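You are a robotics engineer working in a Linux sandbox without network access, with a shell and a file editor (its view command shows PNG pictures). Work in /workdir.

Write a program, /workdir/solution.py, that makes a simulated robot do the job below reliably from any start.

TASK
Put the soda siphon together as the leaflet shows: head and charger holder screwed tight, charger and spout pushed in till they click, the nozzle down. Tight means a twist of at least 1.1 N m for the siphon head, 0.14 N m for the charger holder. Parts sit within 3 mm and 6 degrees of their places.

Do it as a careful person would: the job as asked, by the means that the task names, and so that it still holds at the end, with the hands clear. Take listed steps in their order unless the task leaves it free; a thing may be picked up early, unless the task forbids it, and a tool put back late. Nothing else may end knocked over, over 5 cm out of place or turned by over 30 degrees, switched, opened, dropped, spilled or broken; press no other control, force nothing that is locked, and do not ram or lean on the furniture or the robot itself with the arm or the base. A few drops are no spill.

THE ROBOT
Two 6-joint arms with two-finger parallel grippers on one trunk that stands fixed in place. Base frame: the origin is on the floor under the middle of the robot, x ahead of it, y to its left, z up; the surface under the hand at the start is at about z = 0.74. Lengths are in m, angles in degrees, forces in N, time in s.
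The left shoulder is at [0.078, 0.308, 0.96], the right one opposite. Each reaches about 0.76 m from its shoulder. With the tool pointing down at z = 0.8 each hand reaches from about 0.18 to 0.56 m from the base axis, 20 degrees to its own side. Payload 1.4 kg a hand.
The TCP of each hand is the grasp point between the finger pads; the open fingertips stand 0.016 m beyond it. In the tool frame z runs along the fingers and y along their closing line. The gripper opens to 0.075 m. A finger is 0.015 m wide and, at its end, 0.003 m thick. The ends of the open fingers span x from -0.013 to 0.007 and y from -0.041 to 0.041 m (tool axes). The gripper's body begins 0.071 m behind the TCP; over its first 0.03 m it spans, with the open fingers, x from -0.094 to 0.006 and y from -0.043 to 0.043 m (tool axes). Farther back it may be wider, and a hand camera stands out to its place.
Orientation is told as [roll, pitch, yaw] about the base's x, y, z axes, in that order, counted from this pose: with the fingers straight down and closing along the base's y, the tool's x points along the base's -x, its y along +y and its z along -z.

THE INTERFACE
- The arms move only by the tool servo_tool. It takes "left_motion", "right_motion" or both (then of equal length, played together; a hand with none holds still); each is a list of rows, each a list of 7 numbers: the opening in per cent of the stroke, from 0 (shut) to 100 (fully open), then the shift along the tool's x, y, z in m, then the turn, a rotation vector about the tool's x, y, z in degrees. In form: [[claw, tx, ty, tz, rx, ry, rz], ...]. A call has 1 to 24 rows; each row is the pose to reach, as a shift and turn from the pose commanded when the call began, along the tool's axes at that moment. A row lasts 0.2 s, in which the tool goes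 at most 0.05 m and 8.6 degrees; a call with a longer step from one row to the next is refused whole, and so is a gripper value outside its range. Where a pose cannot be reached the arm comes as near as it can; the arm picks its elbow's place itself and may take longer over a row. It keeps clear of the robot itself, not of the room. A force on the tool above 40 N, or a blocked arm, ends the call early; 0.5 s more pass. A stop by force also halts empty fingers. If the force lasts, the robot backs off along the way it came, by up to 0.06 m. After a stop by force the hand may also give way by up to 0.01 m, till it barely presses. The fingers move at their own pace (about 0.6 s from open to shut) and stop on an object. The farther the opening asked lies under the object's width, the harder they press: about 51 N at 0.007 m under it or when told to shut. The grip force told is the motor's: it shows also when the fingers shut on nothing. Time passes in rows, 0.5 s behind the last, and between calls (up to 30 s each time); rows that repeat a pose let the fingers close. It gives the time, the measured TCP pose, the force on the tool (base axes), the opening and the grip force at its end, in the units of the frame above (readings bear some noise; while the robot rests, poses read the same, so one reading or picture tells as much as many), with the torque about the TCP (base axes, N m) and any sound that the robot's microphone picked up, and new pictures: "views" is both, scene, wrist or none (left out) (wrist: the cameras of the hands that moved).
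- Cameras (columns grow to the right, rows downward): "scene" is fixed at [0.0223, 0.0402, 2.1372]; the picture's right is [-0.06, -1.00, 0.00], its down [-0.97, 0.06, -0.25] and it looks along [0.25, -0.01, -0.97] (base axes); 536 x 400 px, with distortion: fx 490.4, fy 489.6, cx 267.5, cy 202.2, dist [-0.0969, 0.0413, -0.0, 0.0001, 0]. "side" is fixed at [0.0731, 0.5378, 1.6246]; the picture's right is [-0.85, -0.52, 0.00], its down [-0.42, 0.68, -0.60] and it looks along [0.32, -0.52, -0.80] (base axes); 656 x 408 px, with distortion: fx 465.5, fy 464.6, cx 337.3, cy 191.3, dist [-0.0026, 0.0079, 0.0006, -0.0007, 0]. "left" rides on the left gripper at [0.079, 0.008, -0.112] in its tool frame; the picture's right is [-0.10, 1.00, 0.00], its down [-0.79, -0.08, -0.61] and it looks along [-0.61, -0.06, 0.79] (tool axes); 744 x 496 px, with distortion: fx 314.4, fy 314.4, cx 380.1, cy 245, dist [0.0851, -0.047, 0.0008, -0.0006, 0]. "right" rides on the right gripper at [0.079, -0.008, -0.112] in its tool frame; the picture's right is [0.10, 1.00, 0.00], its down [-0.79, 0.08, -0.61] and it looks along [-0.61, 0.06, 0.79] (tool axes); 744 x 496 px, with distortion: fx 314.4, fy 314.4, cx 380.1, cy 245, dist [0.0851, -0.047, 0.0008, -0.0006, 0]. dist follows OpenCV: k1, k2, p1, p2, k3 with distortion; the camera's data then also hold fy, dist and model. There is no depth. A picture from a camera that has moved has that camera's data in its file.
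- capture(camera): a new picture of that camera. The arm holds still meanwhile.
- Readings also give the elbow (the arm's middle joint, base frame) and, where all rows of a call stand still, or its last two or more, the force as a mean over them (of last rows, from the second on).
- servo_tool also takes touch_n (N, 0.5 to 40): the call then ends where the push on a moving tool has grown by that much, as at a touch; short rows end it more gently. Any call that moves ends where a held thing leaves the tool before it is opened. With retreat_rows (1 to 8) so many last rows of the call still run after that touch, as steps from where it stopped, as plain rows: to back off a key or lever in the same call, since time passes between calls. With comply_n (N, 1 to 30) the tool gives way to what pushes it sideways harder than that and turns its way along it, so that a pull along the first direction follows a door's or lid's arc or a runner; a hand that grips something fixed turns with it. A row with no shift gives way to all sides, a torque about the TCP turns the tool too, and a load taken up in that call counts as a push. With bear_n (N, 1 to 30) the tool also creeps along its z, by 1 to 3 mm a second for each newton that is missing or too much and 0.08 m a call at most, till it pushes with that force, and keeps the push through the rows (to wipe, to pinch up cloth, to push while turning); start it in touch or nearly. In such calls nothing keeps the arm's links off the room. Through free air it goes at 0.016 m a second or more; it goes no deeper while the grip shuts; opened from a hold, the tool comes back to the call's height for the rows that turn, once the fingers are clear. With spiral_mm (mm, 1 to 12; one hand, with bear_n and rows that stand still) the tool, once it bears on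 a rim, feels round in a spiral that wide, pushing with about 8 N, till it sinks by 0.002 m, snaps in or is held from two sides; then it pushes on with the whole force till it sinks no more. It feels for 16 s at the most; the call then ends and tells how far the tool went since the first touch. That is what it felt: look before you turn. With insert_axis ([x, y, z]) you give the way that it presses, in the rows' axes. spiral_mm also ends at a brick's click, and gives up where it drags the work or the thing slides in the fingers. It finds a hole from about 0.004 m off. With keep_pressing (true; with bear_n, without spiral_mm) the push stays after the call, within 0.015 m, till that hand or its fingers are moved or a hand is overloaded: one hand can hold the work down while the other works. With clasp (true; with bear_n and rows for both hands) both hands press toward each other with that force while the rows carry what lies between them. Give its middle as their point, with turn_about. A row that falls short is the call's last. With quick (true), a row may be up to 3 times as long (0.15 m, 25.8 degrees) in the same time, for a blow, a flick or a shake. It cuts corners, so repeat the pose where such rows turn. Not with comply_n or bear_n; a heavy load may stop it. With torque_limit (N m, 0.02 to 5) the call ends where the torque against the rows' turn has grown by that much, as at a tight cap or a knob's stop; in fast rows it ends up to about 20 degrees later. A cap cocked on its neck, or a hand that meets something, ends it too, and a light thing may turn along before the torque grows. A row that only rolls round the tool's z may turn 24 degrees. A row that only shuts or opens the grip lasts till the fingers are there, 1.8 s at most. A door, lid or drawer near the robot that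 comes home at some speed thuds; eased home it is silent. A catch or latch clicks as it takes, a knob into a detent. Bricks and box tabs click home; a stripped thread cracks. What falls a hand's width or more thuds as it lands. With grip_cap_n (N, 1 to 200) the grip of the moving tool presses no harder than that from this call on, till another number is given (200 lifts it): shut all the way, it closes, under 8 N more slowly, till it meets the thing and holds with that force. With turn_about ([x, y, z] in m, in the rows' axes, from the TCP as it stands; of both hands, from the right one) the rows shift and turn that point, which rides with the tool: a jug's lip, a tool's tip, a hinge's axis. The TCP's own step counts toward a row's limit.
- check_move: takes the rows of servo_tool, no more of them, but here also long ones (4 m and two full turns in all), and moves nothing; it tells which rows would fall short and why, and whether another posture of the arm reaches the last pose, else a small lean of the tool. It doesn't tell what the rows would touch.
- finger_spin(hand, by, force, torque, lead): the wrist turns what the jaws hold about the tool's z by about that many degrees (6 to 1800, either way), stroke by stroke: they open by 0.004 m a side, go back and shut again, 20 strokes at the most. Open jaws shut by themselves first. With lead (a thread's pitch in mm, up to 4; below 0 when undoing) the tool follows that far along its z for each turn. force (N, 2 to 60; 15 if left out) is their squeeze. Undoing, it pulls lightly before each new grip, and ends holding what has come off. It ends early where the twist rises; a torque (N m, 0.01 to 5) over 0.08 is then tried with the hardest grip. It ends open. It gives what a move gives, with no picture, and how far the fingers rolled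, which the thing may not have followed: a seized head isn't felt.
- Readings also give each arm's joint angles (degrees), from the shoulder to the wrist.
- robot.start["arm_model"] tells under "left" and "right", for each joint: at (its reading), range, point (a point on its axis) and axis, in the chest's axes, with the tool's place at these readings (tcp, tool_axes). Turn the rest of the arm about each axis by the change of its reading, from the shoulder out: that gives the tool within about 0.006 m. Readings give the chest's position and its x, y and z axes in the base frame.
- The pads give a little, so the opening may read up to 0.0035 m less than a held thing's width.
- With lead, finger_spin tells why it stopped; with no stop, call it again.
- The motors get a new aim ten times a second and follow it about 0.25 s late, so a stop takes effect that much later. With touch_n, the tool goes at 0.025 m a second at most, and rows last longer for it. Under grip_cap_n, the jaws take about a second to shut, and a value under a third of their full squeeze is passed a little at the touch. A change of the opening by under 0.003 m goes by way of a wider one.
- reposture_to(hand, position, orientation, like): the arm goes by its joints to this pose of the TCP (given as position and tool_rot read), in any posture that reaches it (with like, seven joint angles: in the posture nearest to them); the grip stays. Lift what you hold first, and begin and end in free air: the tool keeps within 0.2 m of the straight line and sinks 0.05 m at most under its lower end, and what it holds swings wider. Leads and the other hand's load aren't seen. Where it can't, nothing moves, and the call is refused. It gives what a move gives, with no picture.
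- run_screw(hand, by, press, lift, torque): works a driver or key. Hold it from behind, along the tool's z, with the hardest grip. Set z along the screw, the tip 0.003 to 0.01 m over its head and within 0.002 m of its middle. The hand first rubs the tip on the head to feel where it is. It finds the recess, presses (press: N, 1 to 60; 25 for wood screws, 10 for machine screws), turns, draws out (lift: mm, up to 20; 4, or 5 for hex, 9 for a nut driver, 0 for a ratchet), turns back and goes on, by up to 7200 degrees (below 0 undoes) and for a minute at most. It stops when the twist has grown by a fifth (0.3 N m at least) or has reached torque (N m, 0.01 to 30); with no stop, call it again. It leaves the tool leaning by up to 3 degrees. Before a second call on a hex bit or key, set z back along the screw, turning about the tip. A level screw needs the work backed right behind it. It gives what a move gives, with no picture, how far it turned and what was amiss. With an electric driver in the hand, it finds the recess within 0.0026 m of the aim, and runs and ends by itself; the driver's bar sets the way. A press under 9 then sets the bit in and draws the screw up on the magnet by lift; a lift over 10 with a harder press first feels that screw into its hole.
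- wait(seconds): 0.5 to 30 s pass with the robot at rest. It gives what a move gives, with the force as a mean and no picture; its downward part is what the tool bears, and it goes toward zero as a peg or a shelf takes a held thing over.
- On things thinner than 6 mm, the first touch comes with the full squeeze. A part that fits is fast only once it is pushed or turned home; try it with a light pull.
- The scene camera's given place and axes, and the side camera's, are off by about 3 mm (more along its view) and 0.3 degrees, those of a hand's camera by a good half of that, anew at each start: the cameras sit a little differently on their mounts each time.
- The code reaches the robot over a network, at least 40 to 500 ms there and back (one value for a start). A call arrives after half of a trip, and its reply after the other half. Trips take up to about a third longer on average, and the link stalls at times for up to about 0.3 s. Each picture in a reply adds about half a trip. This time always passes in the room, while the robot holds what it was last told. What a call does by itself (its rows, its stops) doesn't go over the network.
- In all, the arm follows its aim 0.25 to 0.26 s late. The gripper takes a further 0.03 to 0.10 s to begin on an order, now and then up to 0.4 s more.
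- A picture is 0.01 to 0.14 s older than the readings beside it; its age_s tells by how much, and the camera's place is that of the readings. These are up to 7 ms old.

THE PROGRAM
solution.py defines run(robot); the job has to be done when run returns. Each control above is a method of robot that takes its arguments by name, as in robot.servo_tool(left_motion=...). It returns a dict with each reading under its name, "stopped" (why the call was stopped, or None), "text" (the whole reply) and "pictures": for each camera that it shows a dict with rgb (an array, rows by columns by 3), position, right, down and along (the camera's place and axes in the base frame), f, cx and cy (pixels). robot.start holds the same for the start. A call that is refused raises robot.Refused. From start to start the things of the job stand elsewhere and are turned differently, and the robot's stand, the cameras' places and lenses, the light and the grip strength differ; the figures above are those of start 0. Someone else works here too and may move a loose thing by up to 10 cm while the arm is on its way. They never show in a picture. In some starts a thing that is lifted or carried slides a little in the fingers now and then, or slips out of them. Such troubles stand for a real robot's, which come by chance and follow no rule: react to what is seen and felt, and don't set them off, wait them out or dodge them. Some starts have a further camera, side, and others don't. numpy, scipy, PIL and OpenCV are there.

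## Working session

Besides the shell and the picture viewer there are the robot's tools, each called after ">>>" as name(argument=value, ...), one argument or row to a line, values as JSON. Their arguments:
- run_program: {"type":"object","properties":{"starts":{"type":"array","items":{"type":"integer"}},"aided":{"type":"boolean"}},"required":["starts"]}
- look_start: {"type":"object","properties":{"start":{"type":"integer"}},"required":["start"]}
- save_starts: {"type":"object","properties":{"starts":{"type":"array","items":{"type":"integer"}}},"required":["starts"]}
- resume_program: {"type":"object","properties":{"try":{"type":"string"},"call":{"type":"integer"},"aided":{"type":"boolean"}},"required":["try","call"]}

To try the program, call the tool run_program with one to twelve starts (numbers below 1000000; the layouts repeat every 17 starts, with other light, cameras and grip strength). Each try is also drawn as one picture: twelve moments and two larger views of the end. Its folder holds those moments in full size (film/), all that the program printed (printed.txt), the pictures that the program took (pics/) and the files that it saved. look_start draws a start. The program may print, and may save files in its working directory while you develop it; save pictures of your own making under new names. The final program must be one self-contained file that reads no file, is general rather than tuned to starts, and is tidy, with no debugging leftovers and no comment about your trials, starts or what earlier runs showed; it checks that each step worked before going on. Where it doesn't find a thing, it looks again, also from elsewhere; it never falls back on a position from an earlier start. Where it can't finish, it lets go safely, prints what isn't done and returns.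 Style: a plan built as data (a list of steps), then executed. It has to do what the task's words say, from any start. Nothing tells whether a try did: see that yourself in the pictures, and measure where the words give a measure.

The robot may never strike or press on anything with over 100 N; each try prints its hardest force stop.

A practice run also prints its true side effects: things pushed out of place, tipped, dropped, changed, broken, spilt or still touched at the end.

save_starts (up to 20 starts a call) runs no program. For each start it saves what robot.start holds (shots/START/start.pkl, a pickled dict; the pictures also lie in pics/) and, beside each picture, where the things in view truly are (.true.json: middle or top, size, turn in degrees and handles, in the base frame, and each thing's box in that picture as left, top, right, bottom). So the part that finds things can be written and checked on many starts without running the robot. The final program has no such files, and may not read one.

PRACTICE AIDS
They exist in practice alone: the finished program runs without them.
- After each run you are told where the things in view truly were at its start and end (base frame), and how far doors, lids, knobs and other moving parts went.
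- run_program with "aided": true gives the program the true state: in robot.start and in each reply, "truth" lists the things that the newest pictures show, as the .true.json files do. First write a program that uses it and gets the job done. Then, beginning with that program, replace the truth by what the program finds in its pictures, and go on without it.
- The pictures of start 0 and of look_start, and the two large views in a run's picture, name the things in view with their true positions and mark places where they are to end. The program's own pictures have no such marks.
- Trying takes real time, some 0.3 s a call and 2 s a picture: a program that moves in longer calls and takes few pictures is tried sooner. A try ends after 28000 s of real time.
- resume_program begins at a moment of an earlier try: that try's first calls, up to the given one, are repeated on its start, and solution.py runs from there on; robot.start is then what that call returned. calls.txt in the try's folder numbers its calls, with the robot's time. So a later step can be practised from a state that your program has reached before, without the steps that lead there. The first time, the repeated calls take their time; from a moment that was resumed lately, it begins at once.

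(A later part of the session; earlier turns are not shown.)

```bash
cd /workdir; cat src/[a-y]_*.py > solution.py; awk '/== step 8/,/#436/' runs/043_start208/log.txt | cut -c1-230 | head -170
```

```text
== step 8 swivel [] after call 347 real 1190s cpu 61
 #348 678s servo l n2 p[278.7 -61.8 841.3] F[ 1.6 -0.9 -0.9] T[0.04, 0.03, -0.02] w74.9/0   
 #349 681s servo l n13 p[301.9 -32.  847.8] F[-5.5 -0.4  3.1] T[-0.05, 0.05, 0.02] w74.9/0   
   go miss [ 1.4 -2.2  6.5] 0.6deg
 #350 LOOK l  left+0.57/1 bott+0.45/1 foot+0.74/1 bloc+0.80/2 hold+0.66/1 char+0.43/0 head+0.40/2 spou+0.45/1
 #351 687s servo l n24 p[252.5 350.  998. ] F[ 3.  -0.9  2.5] T[-0.05, -0.1, 0.05] w74.9/0   
 #352 688s servo l n1 p[252.3 350.4 997.9] F[ 3.4 -1.   1.8] T[-0.03, -0.08, 0.03] w74.9/0   
 #353 690s servo r n4 p[ 261.9  -55.8 1012.3] F[3.  3.4 2.9] T[0.02, 0.07, 0.1] w55.9/0   
 #354 LOOK r head=True righ+0.54/0 bott+0.61/1 bloc+0.84/3 char+0.62/1 head+0.48/1 spou+0.58/1
 #355 693s servo r n6 p[271.4 -56.  970. ] F[-0.5  1.   2.4] T[-0.07, 0.0, -0.03] w55.9/0   
   go miss [-2.4  2.4  1. ] 0.4deg
 #356 LOOK r head=True righ+0.53/0 bott+0.62/1 bloc+0.83/1 char+0.64/1 head+0.47/1 spou+0.57/1
 #357 695s servo r n4 p[276.2 -60.  958.6] F[-0.6  0.6  2.9] T[-0.07, 0.0, -0.08] w55.9/0   
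   go miss [-1.5 -1.8  0.9] 0.2deg
 #358 697s servo r n3 p[276.5 -60.2 958.5] F[-1.5  0.2  3.4] T[-0.05, -0.03, -0.1] w55.9/0   
 #359 698s servo r n3 p[277.7 -61.  958.3] F[-1.2  0.6  4.8] T[-0.16, 0.0, -0.09] w55.9/0   
 #360 699s servo r n3 p[277.6 -60.6 958.2] F[-0.3  1.5  5.1] T[-0.18, -0.02, -0.08] w55.9/1   
   trim False in 3 miss [-0.2 -2.4  0.6] 0.1deg
 #361 701s servo r n2 p[278.1 -61.2 958.6] F[0.  1.7 5.9] T[-0.24, 0.04, -0.06] w35.1/53   
 #362 706s servo r n17 p[280.  -63.3 958.6] F[-2.1 -0.2  1.4] T[-0.19, 0.03, -0.11] w35.1/53 {'torque_limit': 0.33999999999999997}  
   WIND head plan -48 went -47 twist 0.02 friction 0.09 short -8.3 (-39.0, 0.897, 1)
 #363 708s servo r n3 p[280.1 -63.7 958.7] F[-0.2  0.3  0.2] T[0.0, -0.05, 0.06] w35.1/53   
 #364 709s servo r n2 p[280.1 -63.7 958.7] F[ 0.3  0.5 -0.1] T[0.02, -0.03, 0.04] w56.4/0   
 #365 711s servo r n6 p[271.  -77.2 994.6] F[-0.7  0.3 -3.4] T[0.04, -0.05, -0.02] w56.4/0   
   go miss [-0.4 -3.5 -1.8] 0.5deg
 #366 LOOK r head=True righ+0.66/1 bott+0.50/2 char+0.53/1 head+0.51/1
    foot on None [278.4 -60.8 740.3] tilt 0.2 yaw -118 true [0.266, -0.056, 0.751] z[0.74, 0.762] tilt 0 yaw 164.0
    bottle on foot [ 0.6 -0.6  5.2] tilt 0.3 yaw -135 true [0.266, -0.056, 0.827] z[0.745, 0.91] tilt 0 yaw -1.0
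    sleeve on bottle [  0.1   0.4 115.2] tilt 0.3 yaw -117 true [0.265, -0.057, 0.888] z[0.86, 0.916] tilt 0 yaw -45.0
    tube on sleeve [  1.4  -1.  -93.9] tilt 0.5 yaw 1 true [0.265, -0.056, 0.851] z[0.766, 0.937] tilt 0 yaw 132.0
    gasket on tube [ -0.4  -0.5 154.8] tilt 0.4 yaw 47 true [0.264, -0.056, 0.924] z[0.921, 0.928] tilt 0 yaw 13.0
    head on bottle [  0.2  -0.1 154.2] tilt 0.7 yaw -39 true [0.29, -0.059, 0.932] z[0.898, 0.967] tilt 0 yaw -39.0
== step 9 fault [0] after call 366 real 1230s cpu 64
    foot on None [278.4 -60.8 740.3] tilt 0.2 yaw -118 true [0.266, -0.056, 0.751] z[0.74, 0.762] tilt 0 yaw 164.0
    bottle on foot [ 0.6 -0.6  5.2] tilt 0.3 yaw -135 true [0.266, -0.056, 0.827] z[0.745, 0.91] tilt 0 yaw -1.0
    sleeve on bottle [  0.1   0.4 115.2] tilt 0.3 yaw -117 true [0.265, -0.057, 0.888] z[0.86, 0.916] tilt 0 yaw -45.0
    tube on sleeve [  1.4  -1.  -93.9] tilt 0.5 yaw 1 true [0.265, -0.056, 0.851] z[0.766, 0.937] tilt 0 yaw 132.0
    gasket on tube [ -0.4  -0.5 154.8] tilt 0.4 yaw 47 true [0.264, -0.056, 0.924] z[0.921, 0.928] tilt 0 yaw 13.0
    head on bottle [  0.2  -0.1 154.2] tilt 0.7 yaw -39 true [0.29, -0.059, 0.932] z[0.898, 0.967] tilt 0 yaw -39.0
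== step 10 fit ['spout'] after call 366 real 1230s cpu 64
 #367 715s servo r n12 p[ 251.5 -351.6  999.6] F[ 3.5 -0.7  2.4] T[-0.08, -0.05, -0.05] w56.4/0   
 #368 721s servo l n23 p[312.1 -20.6 902.6] F[-5.5  1.9  1.9] T[0.01, -0.13, -0.04] w69.8/0   
 #369 LOOK l bottle=True left+0.52/1 bott+0.53/1 foot+0.74/0 bloc+0.74/0 hold+0.80/0 head+0.40/1 spou+0.40/0
 #370 724s servo l n10 p[286.2 -50.9 902.9] F[ 6.9 -0.4 -2.9] T[0.09, -0.05, -0.04] w69.8/0   
   go miss [ 0.5  0.7 -5.7] 1.4deg
 #371 LOOK l bottle=True left+0.49/1 bott+0.47/1 foot+0.73/0 bloc+0.73/0 hold+0.76/0 head+0.39/1 spou+0.48/0
 #372 726s servo l n7 p[277.1 -60.  907.7] F[ 6.6 -0.4 -3.1] T[0.05, -0.06, -0.01] w69.8/0   
   go miss [-1.5  0.6 -1. ] 1.1deg
 #373 728s servo l n3 p[277.4 -60.4 908.4] F[ 6.7 -0.4 -3.1] T[0.07, -0.05, -0.03] w69.8/0   
 #374 729s servo l n3 p[277.2 -60.5 908.4] F[ 3.1  0.1 -2.4] T[0.11, 0.01, -0.01] w69.8/0   
 #375 730s servo l n3 p[277.6 -61.5 908.7] F[ 3.   0.  -1.8] T[0.13, -0.02, 0.02] w69.8/0   
   trim False in 3 miss [-1.1 -1.   0.1] 0.7deg
 #376 732s servo l n2 p[277.6 -61.7 908.7] F[ 3.   0.1 -0.5] T[0.01, 0.06, 0.01] w50.5/52   
 #377 LOOK l  left+0.39/1 bloc+0.75/1 hold+0.74/0 head+0.42/0 spou+0.47/0
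   TAKE spout right cost 0.9 grip (-17, 0, 0) tilt 10 up -0.2
 #378 735s servo r n8 p[ 348.2 -301.9  854.1] F[ 0.4 -1.2  1.8] T[0.03, 0.04, 0.03] w36.2/0   
 #379 LOOK r spout=True righ+0.69/1 bloc+0.81/3 char+0.63/1 spou+0.60/0
 #380 737s servo r n6 p[ 360.8 -305.6  811.5] F[0.6 1.  2.3] T[0.09, 0.04, -0.07] w36.2/0   
   go miss [2.4 2.9 1.5] 0.5deg
 #381 LOOK r spout=True righ+0.65/1 bloc+0.83/1 char+0.63/1 spou+0.47/1
 #382 739s servo r n4 p[ 359.1 -309.9  798.8] F[0.4 0.9 3.1] T[0.01, 0.02, 0.0] w36.0/0   
   go miss [-1.2 -1.3  0.6] 0.3deg
 #383 741s servo r n3 p[ 359.2 -310.2  798.8] F[0.3 0.  4.2] T[-0.1, 0.02, 0.01] w36.0/0   
 #384 742s servo r n3 p[ 359.3 -310.6  798.8] F[-1.2  0.3  4.3] T[-0.14, -0.03, -0.04] w36.0/0   
 #385 743s servo r n3 p[ 359.3 -310.5  798.8] F[-1.5  0.1  5.6] T[-0.21, -0.06, -0.07] w36.1/0   
   trim False in 3 miss [-0.9 -2.   0.7] 0.5deg
 #386 744s servo r n2 p[ 360.4 -311.1  798.9] F[-1.  -0.1  5.1] T[-0.16, 0.04, -0.04] w15.6/53   
 #387 746s servo r n6 p[ 357.8 -310.9  836.4] F[-0.3  0.5 -5.6] T[-0.14, 0.01, 0.0] w15.6/53   
   go miss [-2.6  0.2 -7.5] 1.5deg
 #388 LOOK r spout=True righ+0.55/1 bloc+0.44/2 char+0.64/2 spou+0.43/1
     spout in hand [-16.6  -0.1  14. ] ax [ -8.5  -1.8 -56.6] to seat [ -97.8 -234.7 -121.1] 2.6deg sd [1.4 2.1 1.7] ERR [-0.8 -4.6 -0.8] tilt 2/89
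 #389 750s servo r n12 p[ 206.9 -156.1  953.5] F[-0.9 -2.7 -6.2] T[-0.16, 0.09, 0.05] w15.6/54   
 #390 LOOK r spout=False righ+0.52/1 foot?0.05/1 bloc!0.01/0 char+0.30/3 spou!0.08/0
     spout in hand [-16.6  -0.1  14.1] ax [ -8.5  -1.8 -56.6] to seat [-70.4  -8.   -4.7] 4.3deg sd [4.6 2.9 1.6] ERR [-1.6  0.7 -0.7] tilt 5/84
 #391 754s servo r n10 p[ 204.1 -144.   953.8] F[-7.3 -9.7 -1. ] T[-0.13, 0.11, 0.04] w15.6/53   
   go miss [-31.1 -32.2  -2.9] 10.2deg
 #392 LOOK l spout=True,bottle=None left+0.41/1 bloc?0.01/0 hold+0.51/2 head+0.39/1 spou+0.53/3
     spout in hand [-12.2  -2.2  13.9] ax [-10.7   2.4 -56.2] to seat [-67.8  -0.5  -6.2] 12.9deg sd [0.8 3.5 1.9] ERR [ 0.8 -2.3 -0.7] tilt 13/77
 #393 LOOK r bottle=None righ+0.48/1 foot?0.01/0 bloc!0.01/0 hold+0.72/4 char+0.51/3 spou!0.06/2
     spout in hand [-13.1  -1.1  14.7] ax [-10.6   0.8 -56.3] to seat [-68.4  -0.5  -6.5] 12.7deg sd [0.8 3.5 1.9] ERR [ 0.3 -2.5 -1.1] tilt 13/77
 #394 758s servo r n12 p[ 202.3 -136.8  962.1] F[-5.5 -4.2 -2.4] T[-0.31, 0.38, 0.07] w15.6/53   
   go miss [-32.7 -28.3   5. ] 10.1deg
 #395 LOOK l spout=True,bottle=None left+0.38/1 bloc!0.01/0 hold+0.49/1 head+0.42/2 spou+0.49/2
     spout in hand [-14.1  -1.4  14. ] ax [-11.    1.2 -56.2] to seat [-62.2   7.5   2.8] 10.5deg sd [0.6 2.5 1.4] ERR [ 1.5  0.1 -1.5] tilt 11/79
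 #396 LOOK r bottle=None righ+0.53/1 foot?0.01/0 bloc!0.01/0 hold+0.51/2 char+0.58/3 spou!0.09/2
     spout in hand [-13.7  -1.2  14.6] ax [-11.    1.  -56.2] to seat [-62.9   7.4   2.5] 10.6deg sd [0.6 2.5 1.4] ERR [ 1.1 -0.5 -1.8] tilt 11/79
 #397 762s servo r n12 p[ 203.9 -137.5  963. ] F[-2.4 -0.7  3.7] T[-0.25, 0.3, -0.02] w15.5/53   
   go miss [-31.7 -29.    6.3] 10.0deg
 #398 LOOK l spout=True,bottle=None left+0.38/1 bloc?0.01/0 hold+0.55/1 head+0.41/2 spou+0.56/2
     spout in hand [-13.7  -1.1  14.5] ax [-11.4   0.9 -56.1] to seat [-62.6   6.6   3.6] 10.4deg sd [0.5 2.2 1.2] ERR [ 1.1 -1.8 -0.9] tilt 11/80
 #399 LOOK r bottle=None righ+0.52/1 foot?0.01/0 bloc!0.01/0 char+0.61/1 spou?0.10/2
     spout in hand [-13.7  -1.2  14.5] ax [-11.4   0.9 -56.1] to seat [-62.6   6.6   3.5] 10.4deg sd [0.6 2.2 1.2] ERR [ 1.  -1.9 -0.9] tilt 11/80
 #400 766s servo r n12 p[ 204.6 -139.3  961.6] F[-3.5 -1.   4. ] T[-0.2, 0.34, -0.05] w15.5/53   
   go miss [-31.6 -30.9   5.2] 10.4deg
 #401 LOOK l spout=True,bottle=None left+0.38/1 bloc?0.01/0 hold+0.58/0 head+0.41/1 spou+0.52/1
     spout in hand [-13.2  -1.1  14.7] ax [-11.6   0.8 -56.1] to seat [-64.2   5.2   1.8] 10.6deg sd [0.5 2.  1.1] ERR [ 1.1 -1.1 -1.6] tilt 11/80
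 #402 LOOK r bottle=None righ+0.54/1 foot?0.02/0 bloc!0.01/0 hold+0.63/2 char+0.59/1 spou!0.02/1
     spout in hand [-13.2  -1.1  14.9] ax [-11.6   0.7 -56.1] to seat [-64.4   5.1   1.7] 10.6deg sd [0.6 2.  1.1] ERR [ 1.  -1.2 -1.7] tilt 11/80
 #403 770s servo r n12 p[ 204.4 -138.8  962.1] F[-4.6 -4.4  5. ] T[-0.16, 0.31, -0.04] w15.5/53   
   go miss [-32.5 -30.7   5.3] 10.8deg
 #404 LOOK l spout=True,bottle=None left+0.38/1 bloc?0.01/0 hold+0.58/1 head+0.40/1 spou+0.50/1
     spout in hand [-13.1  -1.1  15.1] ax [-11.7   0.8 -56.1] to seat [-64.3   5.7   2. ] 10.9deg sd [0.5 1.8 0.9] ERR [ 0.7 -0.9 -1.4] tilt 11/79
 #405 LOOK r bottle=None righ+0.54/1 foot?0.01/0 bloc!0.01/0 hold+0.63/1 char+0.62/1 spou!0.04/2
     spout in hand [-13.1  -1.1  15.2] ax [-11.7   0.7 -56.1] to seat [-64.4   5.7   2. ] 10.9deg sd [0.6 1.8 0.9] ERR [ 0.6 -1.  -1.4] tilt 11/79
 #406 774s servo r n10 p[ 203.3 -141.6  959.8] F[-0.4 -0.4  3.6] T[-0.13, 0.29, -0.06] w15.5/53   
   go miss [-25.6 -23.7   2.7] 8.4deg
 #407 LOOK l spout=True,bottle=None left+0.37/0 bloc?0.01/0 hold+0.59/1 head+0.40/0 spou+0.54/1
     spout in hand [-13.2  -0.9  15.1] ax [-11.8   0.6 -56.1] to seat [-66.8   5.4   0.5] 8.6deg sd [0.7 1.7 1. ] ERR [ 0.5 -2.  -1.6] tilt 9/82
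 #408 LOOK r bottle=None righ+0.54/1 foot?0.04/0 bloc!0.01/0 char+0.61/1 spou!0.08/2
     spout in hand [-13.2  -1.   15.2] ax [-11.8   0.6 -56.1] to seat [-66.8   5.5   0.5] 8.6deg sd [0.8 1.7 1. ] ERR [ 0.5 -1.9 -1.6] tilt 9/82
!! TROUBLE after call 408: the spout does not line up with its place < fit insert line_up
    foot on None [280.2 -58.  740.2] tilt 0.2 yaw -117 true [0.268, -0.054, 0.751] z[0.74, 0.762] tilt 0 yaw 163.0
    bottle on foot [ 0.4 -0.4  5.2] tilt 0.3 yaw -132 true [0.268, -0.054, 0.827] z[0.745, 0.91] tilt 0 yaw -1.0
    sleeve on bottle [  0.1   0.4 115.1] tilt 0.3 yaw -116 true [0.268, -0.054, 0.888] z[0.86, 0.916] tilt 0 yaw -44.0
    tube on sleeve [  1.4  -1.  -93.9] tilt 0.5 yaw 3 true [0.268, -0.054, 0.851] z[0.766, 0.937] tilt 0 yaw 133.0
    gasket on tube [ -0.4  -0.5 154.8] tilt 0.4 yaw 48 true [0.267, -0.054, 0.924] z[0.921, 0.928] tilt 0 yaw 14.0
    head on bottle [  0.   -0.1 153.9] tilt 0.5 yaw -40 true [0.292, -0.056, 0.932] z[0.898, 0.967] tilt 0 yaw -38.0
    spout on right [-13.2  -1.   15.2] tilt 168.1 yaw 50 true [0.19, -0.137, 0.939] z[0.917, 0.961] tilt 82 yaw -42.0
 #409 776s servo l n2 p[277.8 -60.  909.3] F[ 1.4  1.2 -2.1] T[0.06, -0.04, -0.01] w69.3/0   
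 #410 779s servo l n10 p[302.  -29.2 911.1] F[-6.5  0.4  1.1] T[-0.09, 0.08, 0.01] w69.3/0   
   go miss [0.7 0.9 1.8] 0.7deg
 #411 LOOK l  left+0.34/1 bott?0.04/2 foot+0.41/3 hold?0.33/2 head!0.07/2 spou+0.43/1
     spout in hand [-13.3  -0.9  15. ] ax [-11.9   0.5 -56. ] to seat [-46.3   0.4  -0. ] 2.5deg sd [4.1 3.2 1.4] ERR [34.2 29.2 -4.3] tilt 3/88
 #412 781s servo l n4 p[297.1 -24.9 922.4] F[ 1.   0.5 -7.9] T[-0.1, 0.18, 0.08] w69.3/0   
   go miss [ -5.    4.6 -18.7] 3.0deg
 #413 786s servo l n23 p[ 245.8  347.2 1003.7] F[ 3.7 -1.1  2.5] T[-0.08, -0.03, 0.03] w74.7/0   heard: thud, thud
 #414 789s servo r n9 p[ 283.2 -226.3  932.9] F[2.4 4.1 0.7] T[0.06, 0.06, -0.07] w15.5/53   
 #416 793s servo r n14 p[ 351.6 -281.2 1004.6] F[2.5 3.8 1.7] T[0.06, 0.07, -0.03] w15.5/52   
 #418 796s servo r n6 p[ 243.1 -284.6  953.9] F[2.1 0.4 1.1] T[-0.05, -0.06, 0.08] w15.5/53   
 #420 800s servo r n11 p[ 324.2 -211.4  987.1] F[-3.8 -2.1 -2.3] T[-0.12, 0.01, 0.01] w15.5/53   
 #422 806s servo l n24 p[214.9 -18.1 986.2] F[0.5 1.4 1.8] T[0.05, 0.11, 0.02] w74.7/0   
 #423 807s servo l n1 p[194.6 -34.6 988.6] F[ 1.  -0.2  2.6] T[0.02, 0.09, 0.01] w74.7/0   
 #424 809s servo l n5 p[198.1 -34.5 922.5] F[-0.9  2.3  0.1] T[-0.08, 0.07, 0.02] w74.7/0   
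 #425 LOOK l block=True left+0.44/1 bott?0.01/0 foot?0.01/0 bloc+0.64/1 hold+0.84/1 head!0.02/1
     spout in hand [-15.8   0.2  13.5] ax [-11.5  -5.5 -55.9] to seat [ -47.8 -131.8   30.6] 27.3deg sd [4.4 6.  2.2] ERR [  59.1  360.6 -138.5] tilt 27/79
 #426 814s servo r n17 p[ 251.2 -348.6 1002. ] F[-0.3  0.7 -3.2] T[-0.11, -0.04, 0.06] w15.5/53   
 #427 816s servo l n3 p[ 197.4  -37.3 1006. ] F[-0.1 -0.4 -3.1] T[-0.09, -0.01, 0.05] w69.6/0   
 #428 821s servo l n24 p[207.5 -12.7 986.2] F[-5.1  3.9 -2.4] T[0.03, -0.11, -0.01] w69.6/0   
 #429 824s servo l n13 p[ 321.5  -13.6 1068.5] F[-7.6  0.8 -0.8] T[0.03, -0.15, -0.03] w69.6/0   
 #430 827s servo l n8 p[318.1  -9.5 903.8] F[-0.2 -0.1  1.7] T[0.1, -0.04, -0.06] w69.6/0   
 #431 LOOK l bottle=None left+0.50/1 bott?0.01/0 foot?0.02/1 bloc+0.69/1 hold+0.82/0 head!0.06/1
     spout in hand [-15.8   0.2  13.5] ax [-11.5  -5.5 -55.9] to seat [-205.8 -177.6   47.3] 6.6deg sd [13.  10.1  4. ] ERR [  58.1  359.9 -138.7] tilt 7/87
 #432 830s servo l n8 p[341.2  20.1 908.4] F[-6.8 -0.7  2.3] T[-0.05, 0.03, 0.09] w69.6/0   
   go miss [ 0.4 -1.3  4.4] 0.1deg
!! TROUBLE after call 432: the bottle is not where it was < fit hold grasp
    foot on None [285.3 -50.5 740.4] tilt 0.2 yaw -117 true [0.325, -0.032, 0.751] z[0.74, 0.762] tilt 0 yaw 154.0
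    bottle on foot [ 0.8 -0.5  5.2] tilt 0.3 yaw -133 true [0.296, 0.224, 0.77] z[0.737, 0.803] tilt 90 yaw 143.0
    sleeve on bottle [  0.1   0.4 115.1] tilt 0.3 yaw -116 true [0.332, 0.273, 0.769] z[0.745, 0.794] tilt 90 yaw 143.0
    tube on sleeve [  1.4  -1.  -93.9] tilt 0.5 yaw 3 true [0.311, 0.243, 0.767] z[0.744, 0.79] tilt 89 yaw -36.0
    gasket on tube [ -0.4  -0.5 154.8] tilt 0.4 yaw 48 true [0.355, 0.302, 0.769] z[0.751, 0.786] tilt 89 yaw -46.0
    head on bottle [  0.1  -0.1 154. ] tilt 0.7 yaw -40 true [0.355, 0.311, 0.793] z[0.734, 0.853] tilt 90 yaw 143.0
    spout on right [-15.8   0.2  13.5] tilt 167.2 yaw 0 true [0.243, -0.342, 0.982] z[0.963, 1.002] tilt 87 yaw -90.0
 #433 832s servo l n7 p[312.9  -7.8 907.5] F[ 6.4  0.5 -3. ] T[0.07, -0.04, -0.07] w69.6/0   
 #434 LOOK l bottle=None left+0.48/1 bott?0.02/1 foot?0.04/1 bloc+0.65/0 hold+0.91/1 head!0.06/0
     spout in hand [-15.8   0.2  13.5] ax [-11.5  -5.5 -55.9] to seat [-205.4 -177.8   47.6] 6.6deg sd [15.7 12.1  4. ] ERR [  58.5  360.  -138.3] tilt 7/87
 #435 835s servo l n10 p[333.9  22.2 909.8] F[-7.1 -0.8  2.2] T[-0.09, -0.01, 0.06] w69.6/0   
   go miss [-0.  -1.6  2.4] 0.4deg
!! TROUBLE after call 435: the bottle is not where it was < fit hold grasp
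    foot on None [285.3 -50.5 740.4] tilt 0.2 yaw -117 true [0.325, -0.032, 0.751] z[0.74, 0.762] tilt 0 yaw 154.0
    bottle on foot [ 0.8 -0.5  5.2] tilt 0.3 yaw -133 true [0.296, 0.224, 0.77] z[0.737, 0.803] tilt 90 yaw 143.0
    sleeve on bottle [  0.1   0.4 115.1] tilt 0.3 yaw -116 true [0.332, 0.273, 0.769] z[0.745, 0.794] tilt 90 yaw 143.0
    tube on sleeve [  1.4  -1.  -93.9] tilt 0.5 yaw 3 true [0.311, 0.243, 0.767] z[0.744, 0.79] tilt 89 yaw -36.0
    gasket on tube [ -0.4  -0.5 154.8] tilt 0.4 yaw 48 true [0.355, 0.302, 0.769] z[0.751, 0.786] tilt 89 yaw -46.0
    head on bottle [  0.1  -0.1 154. ] tilt 0.7 yaw -40 true [0.355, 0.311, 0.793] z[0.734, 0.853] tilt 90 yaw 143.0
    spout on right [-15.8   0.2  13.5] tilt 167.2 yaw 0 true [0.243, -0.342, 0.982] z[0.963, 1.002] tilt 87 yaw -90.0
 #436 837s servo l n6 p[312.6  -5.3 905.3] F[ 5.8  1.4 -3.2] T[0.11, -0.07, -0.01] w69.6/0   
```

View /workdir/runs/043_start208/film.png

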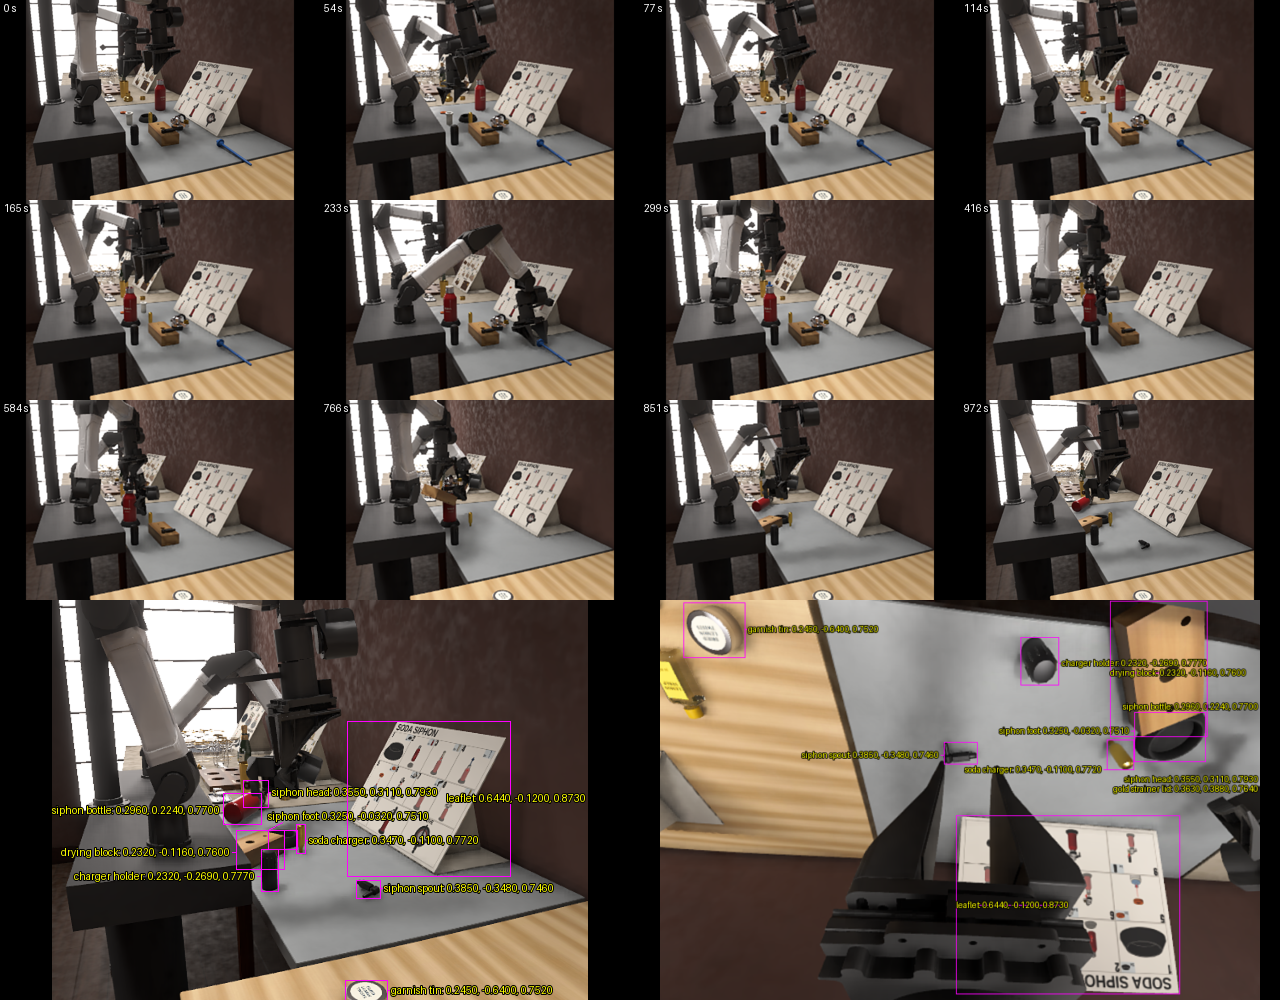

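```bash
cd /workdir; cat sheet2.py; python3 - <<'EOF'
import cv2, numpy as np
ims=[cv2.resize(cv2.imread(f'runs/043_start208/v{n}.jpg'),(930,620)) for n in (379,381,388,390)]
cv2.imwrite('s208a.png',np.vstack([np.hstack(ims[:2]),np.hstack(ims[2:])]))
EOF
cat src/b_shapes.py; sed -n 1,110p src/i_plan.py
```

```text
import sys,cv2,numpy as np
d=sys.argv[1]; out=sys.argv[2]; ims=[]
for n in sys.argv[3:]:
    im=cv2.imread(f'runs/{d}/pics/{n}.png'); im=cv2.resize(im,(496,330)); cv2.putText(im,n,(5,20),0,0.6,(0,255,255),2); ims.append(im)
while len(ims)%4: ims.append(ims[0]*0)
cv2.imwrite(out,np.vstack([np.hstack(ims[i:i+4]) for i in range(0,len(ims),4)]))

SURFACES = ("none", "hand", "black", "black top", "red", "chrome", "white", "white top", "blue",
            "orange", "gold", "gold top", "wood", "hole", "paper")


def rod(a, b, radius, surface):
    length = norm(np.subtract(b, a))
    return Lathe([(0, 0, ""), (radius, 0, surface), (radius, length, surface), (0, length, surface)],
                 a, np.subtract(b, a))


SHAPES = {
    "foot": Shape(Lathe([(0, 0, ""), (44.9, 0, "black"), (44.9, 4.8, "black"), (35.5, 21.8, "black"),
                         (32.5, 21.8, "black top"), (32.5, 5, "black"), (0, 5, "black top")])),
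    "bottle": Shape(Lathe([(0, 0, ""), (26.5, 0, "red"), (29.8, 4, "red"), (29.8, 117, "red"), (28.4, 121.4, "red"),
                           (17.6, 142.7, "red"), (17.6, 165, "chrome"), (14.3, 165, "red"), (14.3, 140, "chrome"),
                           (0, 140, "chrome")])),
    "sleeve": Shape(Lathe([(9.2, 0, ""), (12, 0, "white"), (13.6, 4, "white"), (13.6, 50, "white"), (17.6, 50, "white"),
                           (17.6, 56, "white"), (10.7, 56, "white top"), (9.2, 54, "white top"), (9.2, 0, "white")])),
    "tube": Shape(Lathe([(0, 0, ""), (4, 0, "blue"), (4, 138.5, "blue"), (9, 144.3, "blue"), (9, 150, "blue"),
                         (14.8, 150, "blue"), (14.8, 155, "blue"), (5.3, 155, "blue"), (5.3, 169, "blue"),
                         (4, 171, "blue"), (2.8, 171, "blue"), (0, 171, "hole")])),
    "gasket": Shape(Lathe([(6.2, 0, ""), (16, 0, "orange"), (16, 6.5, "orange"), (6.2, 6.5, "orange"),
                           (6.2, 0, "orange")])),
    "head": Shape(Lathe([(0, 0, ""), (24, 0, "chrome"), (24, 3, "chrome"), (24.8, 3, "black"), (24.8, 19.8, "black"),
                         (24, 19.8, "black"), (24.5, 22.7, "chrome"), (18, 32, "chrome"),
                         (18, 51, "chrome"), (12, 57.2, "chrome"), (0, 57.2, "chrome")]),
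                  Lathe([(0, 10, ""), (9.3, 10, "chrome"), (9.3, 32.3, "chrome"), (5, 32.3, "chrome"), (5, 20, "hole"),
                         (0, 20, "hole")], (0, 0, 45), -Y),
                  Lathe([(0, 27, ""), (13.1, 27, "chrome"), (13.1, 42.2, "chrome"), (10.1, 42.2, "chrome"),
                         (10.1, 53, "gold"), (8.8, 54.4, "gold top"), (6, 54.4, "gold top"), (6, 44, "gold"),
                         (0, 44, "gold")], (52, 0, 0)),
                  rod((0, 3, 58), (0, 23, 63.8), 4.1, "black"), rod((0, 23, 63.8), (0, 41, 49), 4.1, "black"),
                  rod((0, 40.4, 51), (0, 47, 21), 4.1, "black"),
                  blanks=[Hull(box((12, 40), (-5, 5), (31, 41)), "chrome")]),
    "spout": Shape(Lathe([(0, -28, ""), (8.1, -28, "black"), (8.1, 0, "black"), (4.6, 0, "black"), (4.6, 10.2, "black"),
                          (3.7, 12, "black"), (0, 12, "black")], axis=X),
                   Lathe([(0, -26.5, ""), (2.7, -25.5, "black"), (4, -5, "black"), (7.3, -5, "black"),
                          (7.3, 5, "black"), (5.1, 7, "black"), (0, 7, "black")], (-35.7, 0, 0))),
    "charger": Shape(Lathe([(0, 0, ""), (4, 0, "gold"), (4, 8.7, "gold"), (8.9, 21, "gold"), (8.9, 57, "gold"),
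                            (6.9, 62.5, "gold"), (0, 65.5, "gold")])),
    "holder": Shape(Lathe([(0, 0, ""), (14.2, 0, "black"), (14.2, 34.5, "black"), (15.1, 37, "black"),
                           (15.1, 61.5, "black"), (10.9, 72, "black"), (0, 73, "black")])),
    "block": Shape(Hull(box((-75, 75), (-35, 35), (0, 40)), "wood")),
    "leaflet": Shape(blanks=[Hull(box((0, 170), (-212, 212), (0,)) + box((165,), (-212, 212), (255,)), "paper")]),
}
NOZZLE = np.array([(-35.7, 0, -depth) for depth in range(16, 24)]) * MM

FINGER = ([(5.5, 0, 16), (-6, 0, 16), (5.5, 2.3, 16), (-6, 2.3, 16), (-11, 0, 8), (5, 0, -8), (5, 8.3, -8),
           (-22, 0, -8), (-22, 4, -8)],
          [(5, 0, -8), (5, 8.3, -8), (-22, 0, -8), (-22, 4, -8), (5, 24.5, -50), (5, 3, -50), (-58, 0, -50),
           (-58, 10, -50)],
          box((5, -94), (2, 25.5), (-50, -68)))


def hand_shape(side, width):
    """The gripper in its tool frame at this opening."""
    half, flip = width / 2 / MM, 1 if side == "right" else -1
    fingers = [[Hull([(x, sign * (half + y), z) for x, y, z in corners], "hand") for corners in FINGER]
               for sign in (-1, 1)]
    slide = Hull(box((4, -40), (-flip * (half + 25), flip * (36 - half)), (-59, -70)), "hand")
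    body = Hull(box((2, -94), (-45, 43), (-69, -101)), "hand")
    wrist = Lathe([(0, -170, ""), (31, -170, "hand"), (31, -90, "hand"), (0, -90, "hand")], (-44, 0, 0))
    return Shape(*fingers[0][:2], *fingers[1][:2], blanks=(fingers[0][2], fingers[1][2], slide, body, wrist))



# ---------------------------------------------------------------- the parts, and where to take them

@dataclasses.dataclass(frozen=True)
class Grip:
    """The middle between the fingers' contacts, the width there and how far the fingertips
    reach past it, in mm; the leans of the tool that suit it, in degrees; and whether the part fits its base so held."""
    at: tuple
    width: float
    bite: float
    tilts: tuple
    cost: float = 0.0
    slants: tuple = (0,)
    yaws: tuple = (0,)
    flips: tuple = (0, 180)
    fits: bool = True

    def grasps(self):
        """The tool's poses in the part's axes. A shallow bite is taken with the fingers' leading corner."""
        R = tool_turns(self.tilts, [0], self.flips)
        corner = max(5.5 - self.bite, 0) * np.clip(-4 * R[:, 2, 0], -1, 1)
        frames = pose(np.array(self.at) * MM, turn(Z, self.yaws) @ turn(X, self.slants))[:, None]
        return (frames @ pose(R=R) @ pose((np.outer(-corner, X) + (self.bite - 16) * Z) * MM)).reshape(-1, 4, 4)

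    def opening(self):
        return min(STROKE, (self.width + 20) * MM)

    def middle(self):
        return (16 - self.bite) * MM * Z


@dataclasses.dataclass(frozen=True)
class Part:
    """How a part is held and how it goes on its base. It enters along its own axis `way`, over `entry` mm,
    with `play` mm to spare at the mouth, and is let go `over` mm short of its seat; below 0 it is pressed.
    It passes further `rims` so many mm short of its seat. The helping hand has the grip `hold` on the siphon.
    While the part stands, the fingers may come as `near` to some things as given in mm."""
    grips: tuple
    base: str = None
    seat: np.ndarray = None
    entry: float = 0.0
    play: float = 0.0
    over: float = 0.0
    way: tuple = (0, 0, -1)
    rims: tuple = ()
    round: bool = True
    snaps: bool = False
    hold: Grip = None
    near: dict = dataclasses.field(default_factory=dict)

    def seats(self):
        return self.seat @ (SPINS if self.way[2] else SPINS[:1])


@dataclasses.dataclass(frozen=True)
class Thread:
    """How a part is screwed on: it sinks by `pitch` mm a turn and `travel` mm in all. From a twist of `snug` N m on
    it is turned in steps of `step` degrees toward a twist of `aim`; `enough` makes it tight."""
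    grip: Grip
    hold: Grip
    pitch: float
    travel: float
    snug: float
    enough: float
    aim: float
    step: float


def seat(x, y, z, yaw=0):
    return pose(np.array([x, y, z]) * MM, turn(Z, yaw))


def spins(degrees):
    return pose(R=turn(Z, degrees))


WORKER, HELPER = "right", "left"
BODY = Grip((0, 0, 95), 59.6, 17, (76, 80), flips=(180,))
COLLAR = Grip((0, 0, 163), 49.6, 16, (72, 76, 80), flips=(180,))
PARTS = {
    "foot": Part((Grip((0, 35.6, 16), 8.5, 4.5, (0, 15, 30), slants=(14,)),)),
    "bottle": Part((Grip((0, 0, 154), 35.2, 10, (0, 10, 20, 30, 45)), Grip((0, 0, 85), 59.6, 14, (45, 60, 75, 90), 3)),
                   "foot", seat(0, 0, 5), 17, 2.5, -3),
    "sleeve": Part((Grip((0, 0, 53), 35.2, 5, (0, 10, 20, 30, 45, 60, 75)),
                    Grip((0, 0, 16), 27.2, 6, (90, 115, 130, 145), 3)),
                   "bottle", seat(0, 0, 115), 50, 2.3, 4),
    "tube": Part((Grip((0, 0, 152.5), 29.6, 5, (30, 40, 50, 60, 70, 80, 95)),
                  Grip((0, 0, 112), 8, 6, (60, 85, 110, 125))),
                 "sleeve", seat(0, 0, -94), 150, 5, 9),
    "gasket": Part((Grip((0, 0, 3.6), 32, 2.2, (0, 10, 20, 30)), Grip((0, 0, 3.6), 32, 3, (45, 60), 3)),
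                   "tube", seat(0, 0, 155), 16, 2.2, 0.5),
    "head": Part((Grip((0, 0, 46.5), 36, 4, (0, 10, -10, 20, -20, 30, -30), yaws=(90,)),
                  Grip((0, 0, 12), 49.6, 7, (45, 60, 75, 90, 110, 135), 9, yaws=tuple(range(0, 360, 15)))),
                 "bottle", seat(0, 0, 162), 22, 1.8, -1, rims=(9,), round=False),
    "spout": Part((Grip((-17, 0, 0), 16.2, 5, (0, 10, 20, 30, 45)),
                   Grip((-22, 0, 0), 16.2, 5, (0, -7, -14, -21, -30), 1),
                   Grip((-15.5, 0, 0), 55, 3, tuple(range(-180, 180, 12)), 3, yaws=(90,), fits=False),
                   Grip((-14, 0, 0), 16.2, 5, (-40, -20, 0, 20, 40), 5, slants=(120, 180, 240))),
                  "head", seat(0, -32.3, 45, 90), 12, 1.3, 0, (1, 0, 0), round=False, snaps=True, hold=COLLAR,
                  near={"block": 0.5}),
    "charger": Part((Grip((0, 0, 42), 17.8, 14, (0, 10, 20, 30, 45)),
                     Grip((0, 0, 45), 17.8, 5, (30, 45, 60, 75, 90), 2)),
                    "head", seat(52, 0, 45), 10, 2, 0, snaps=True, hold=COLLAR),
    "holder": Part((Grip((0, 0, 48), 30.2, 13, (0, 10, 20, 30, 45, -10, -20, -45), flips=(0,)),
                    Grip((0, 0, 48), 30.2, 8, (45, 60, 75, 90), 2)),
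                   "head", seat(52, 0, 47.3), 63, 2.5, -1, rims=(7,), hold=COLLAR),
}
THREADS = {
    "head": Thread(Grip((0, 0, 46.5), 36, 4, (10, 5, 15, 20), yaws=(90,), flips=(0,)), BODY, 3, 8.6, 0.3, 1.3, 1.5, 4),
```

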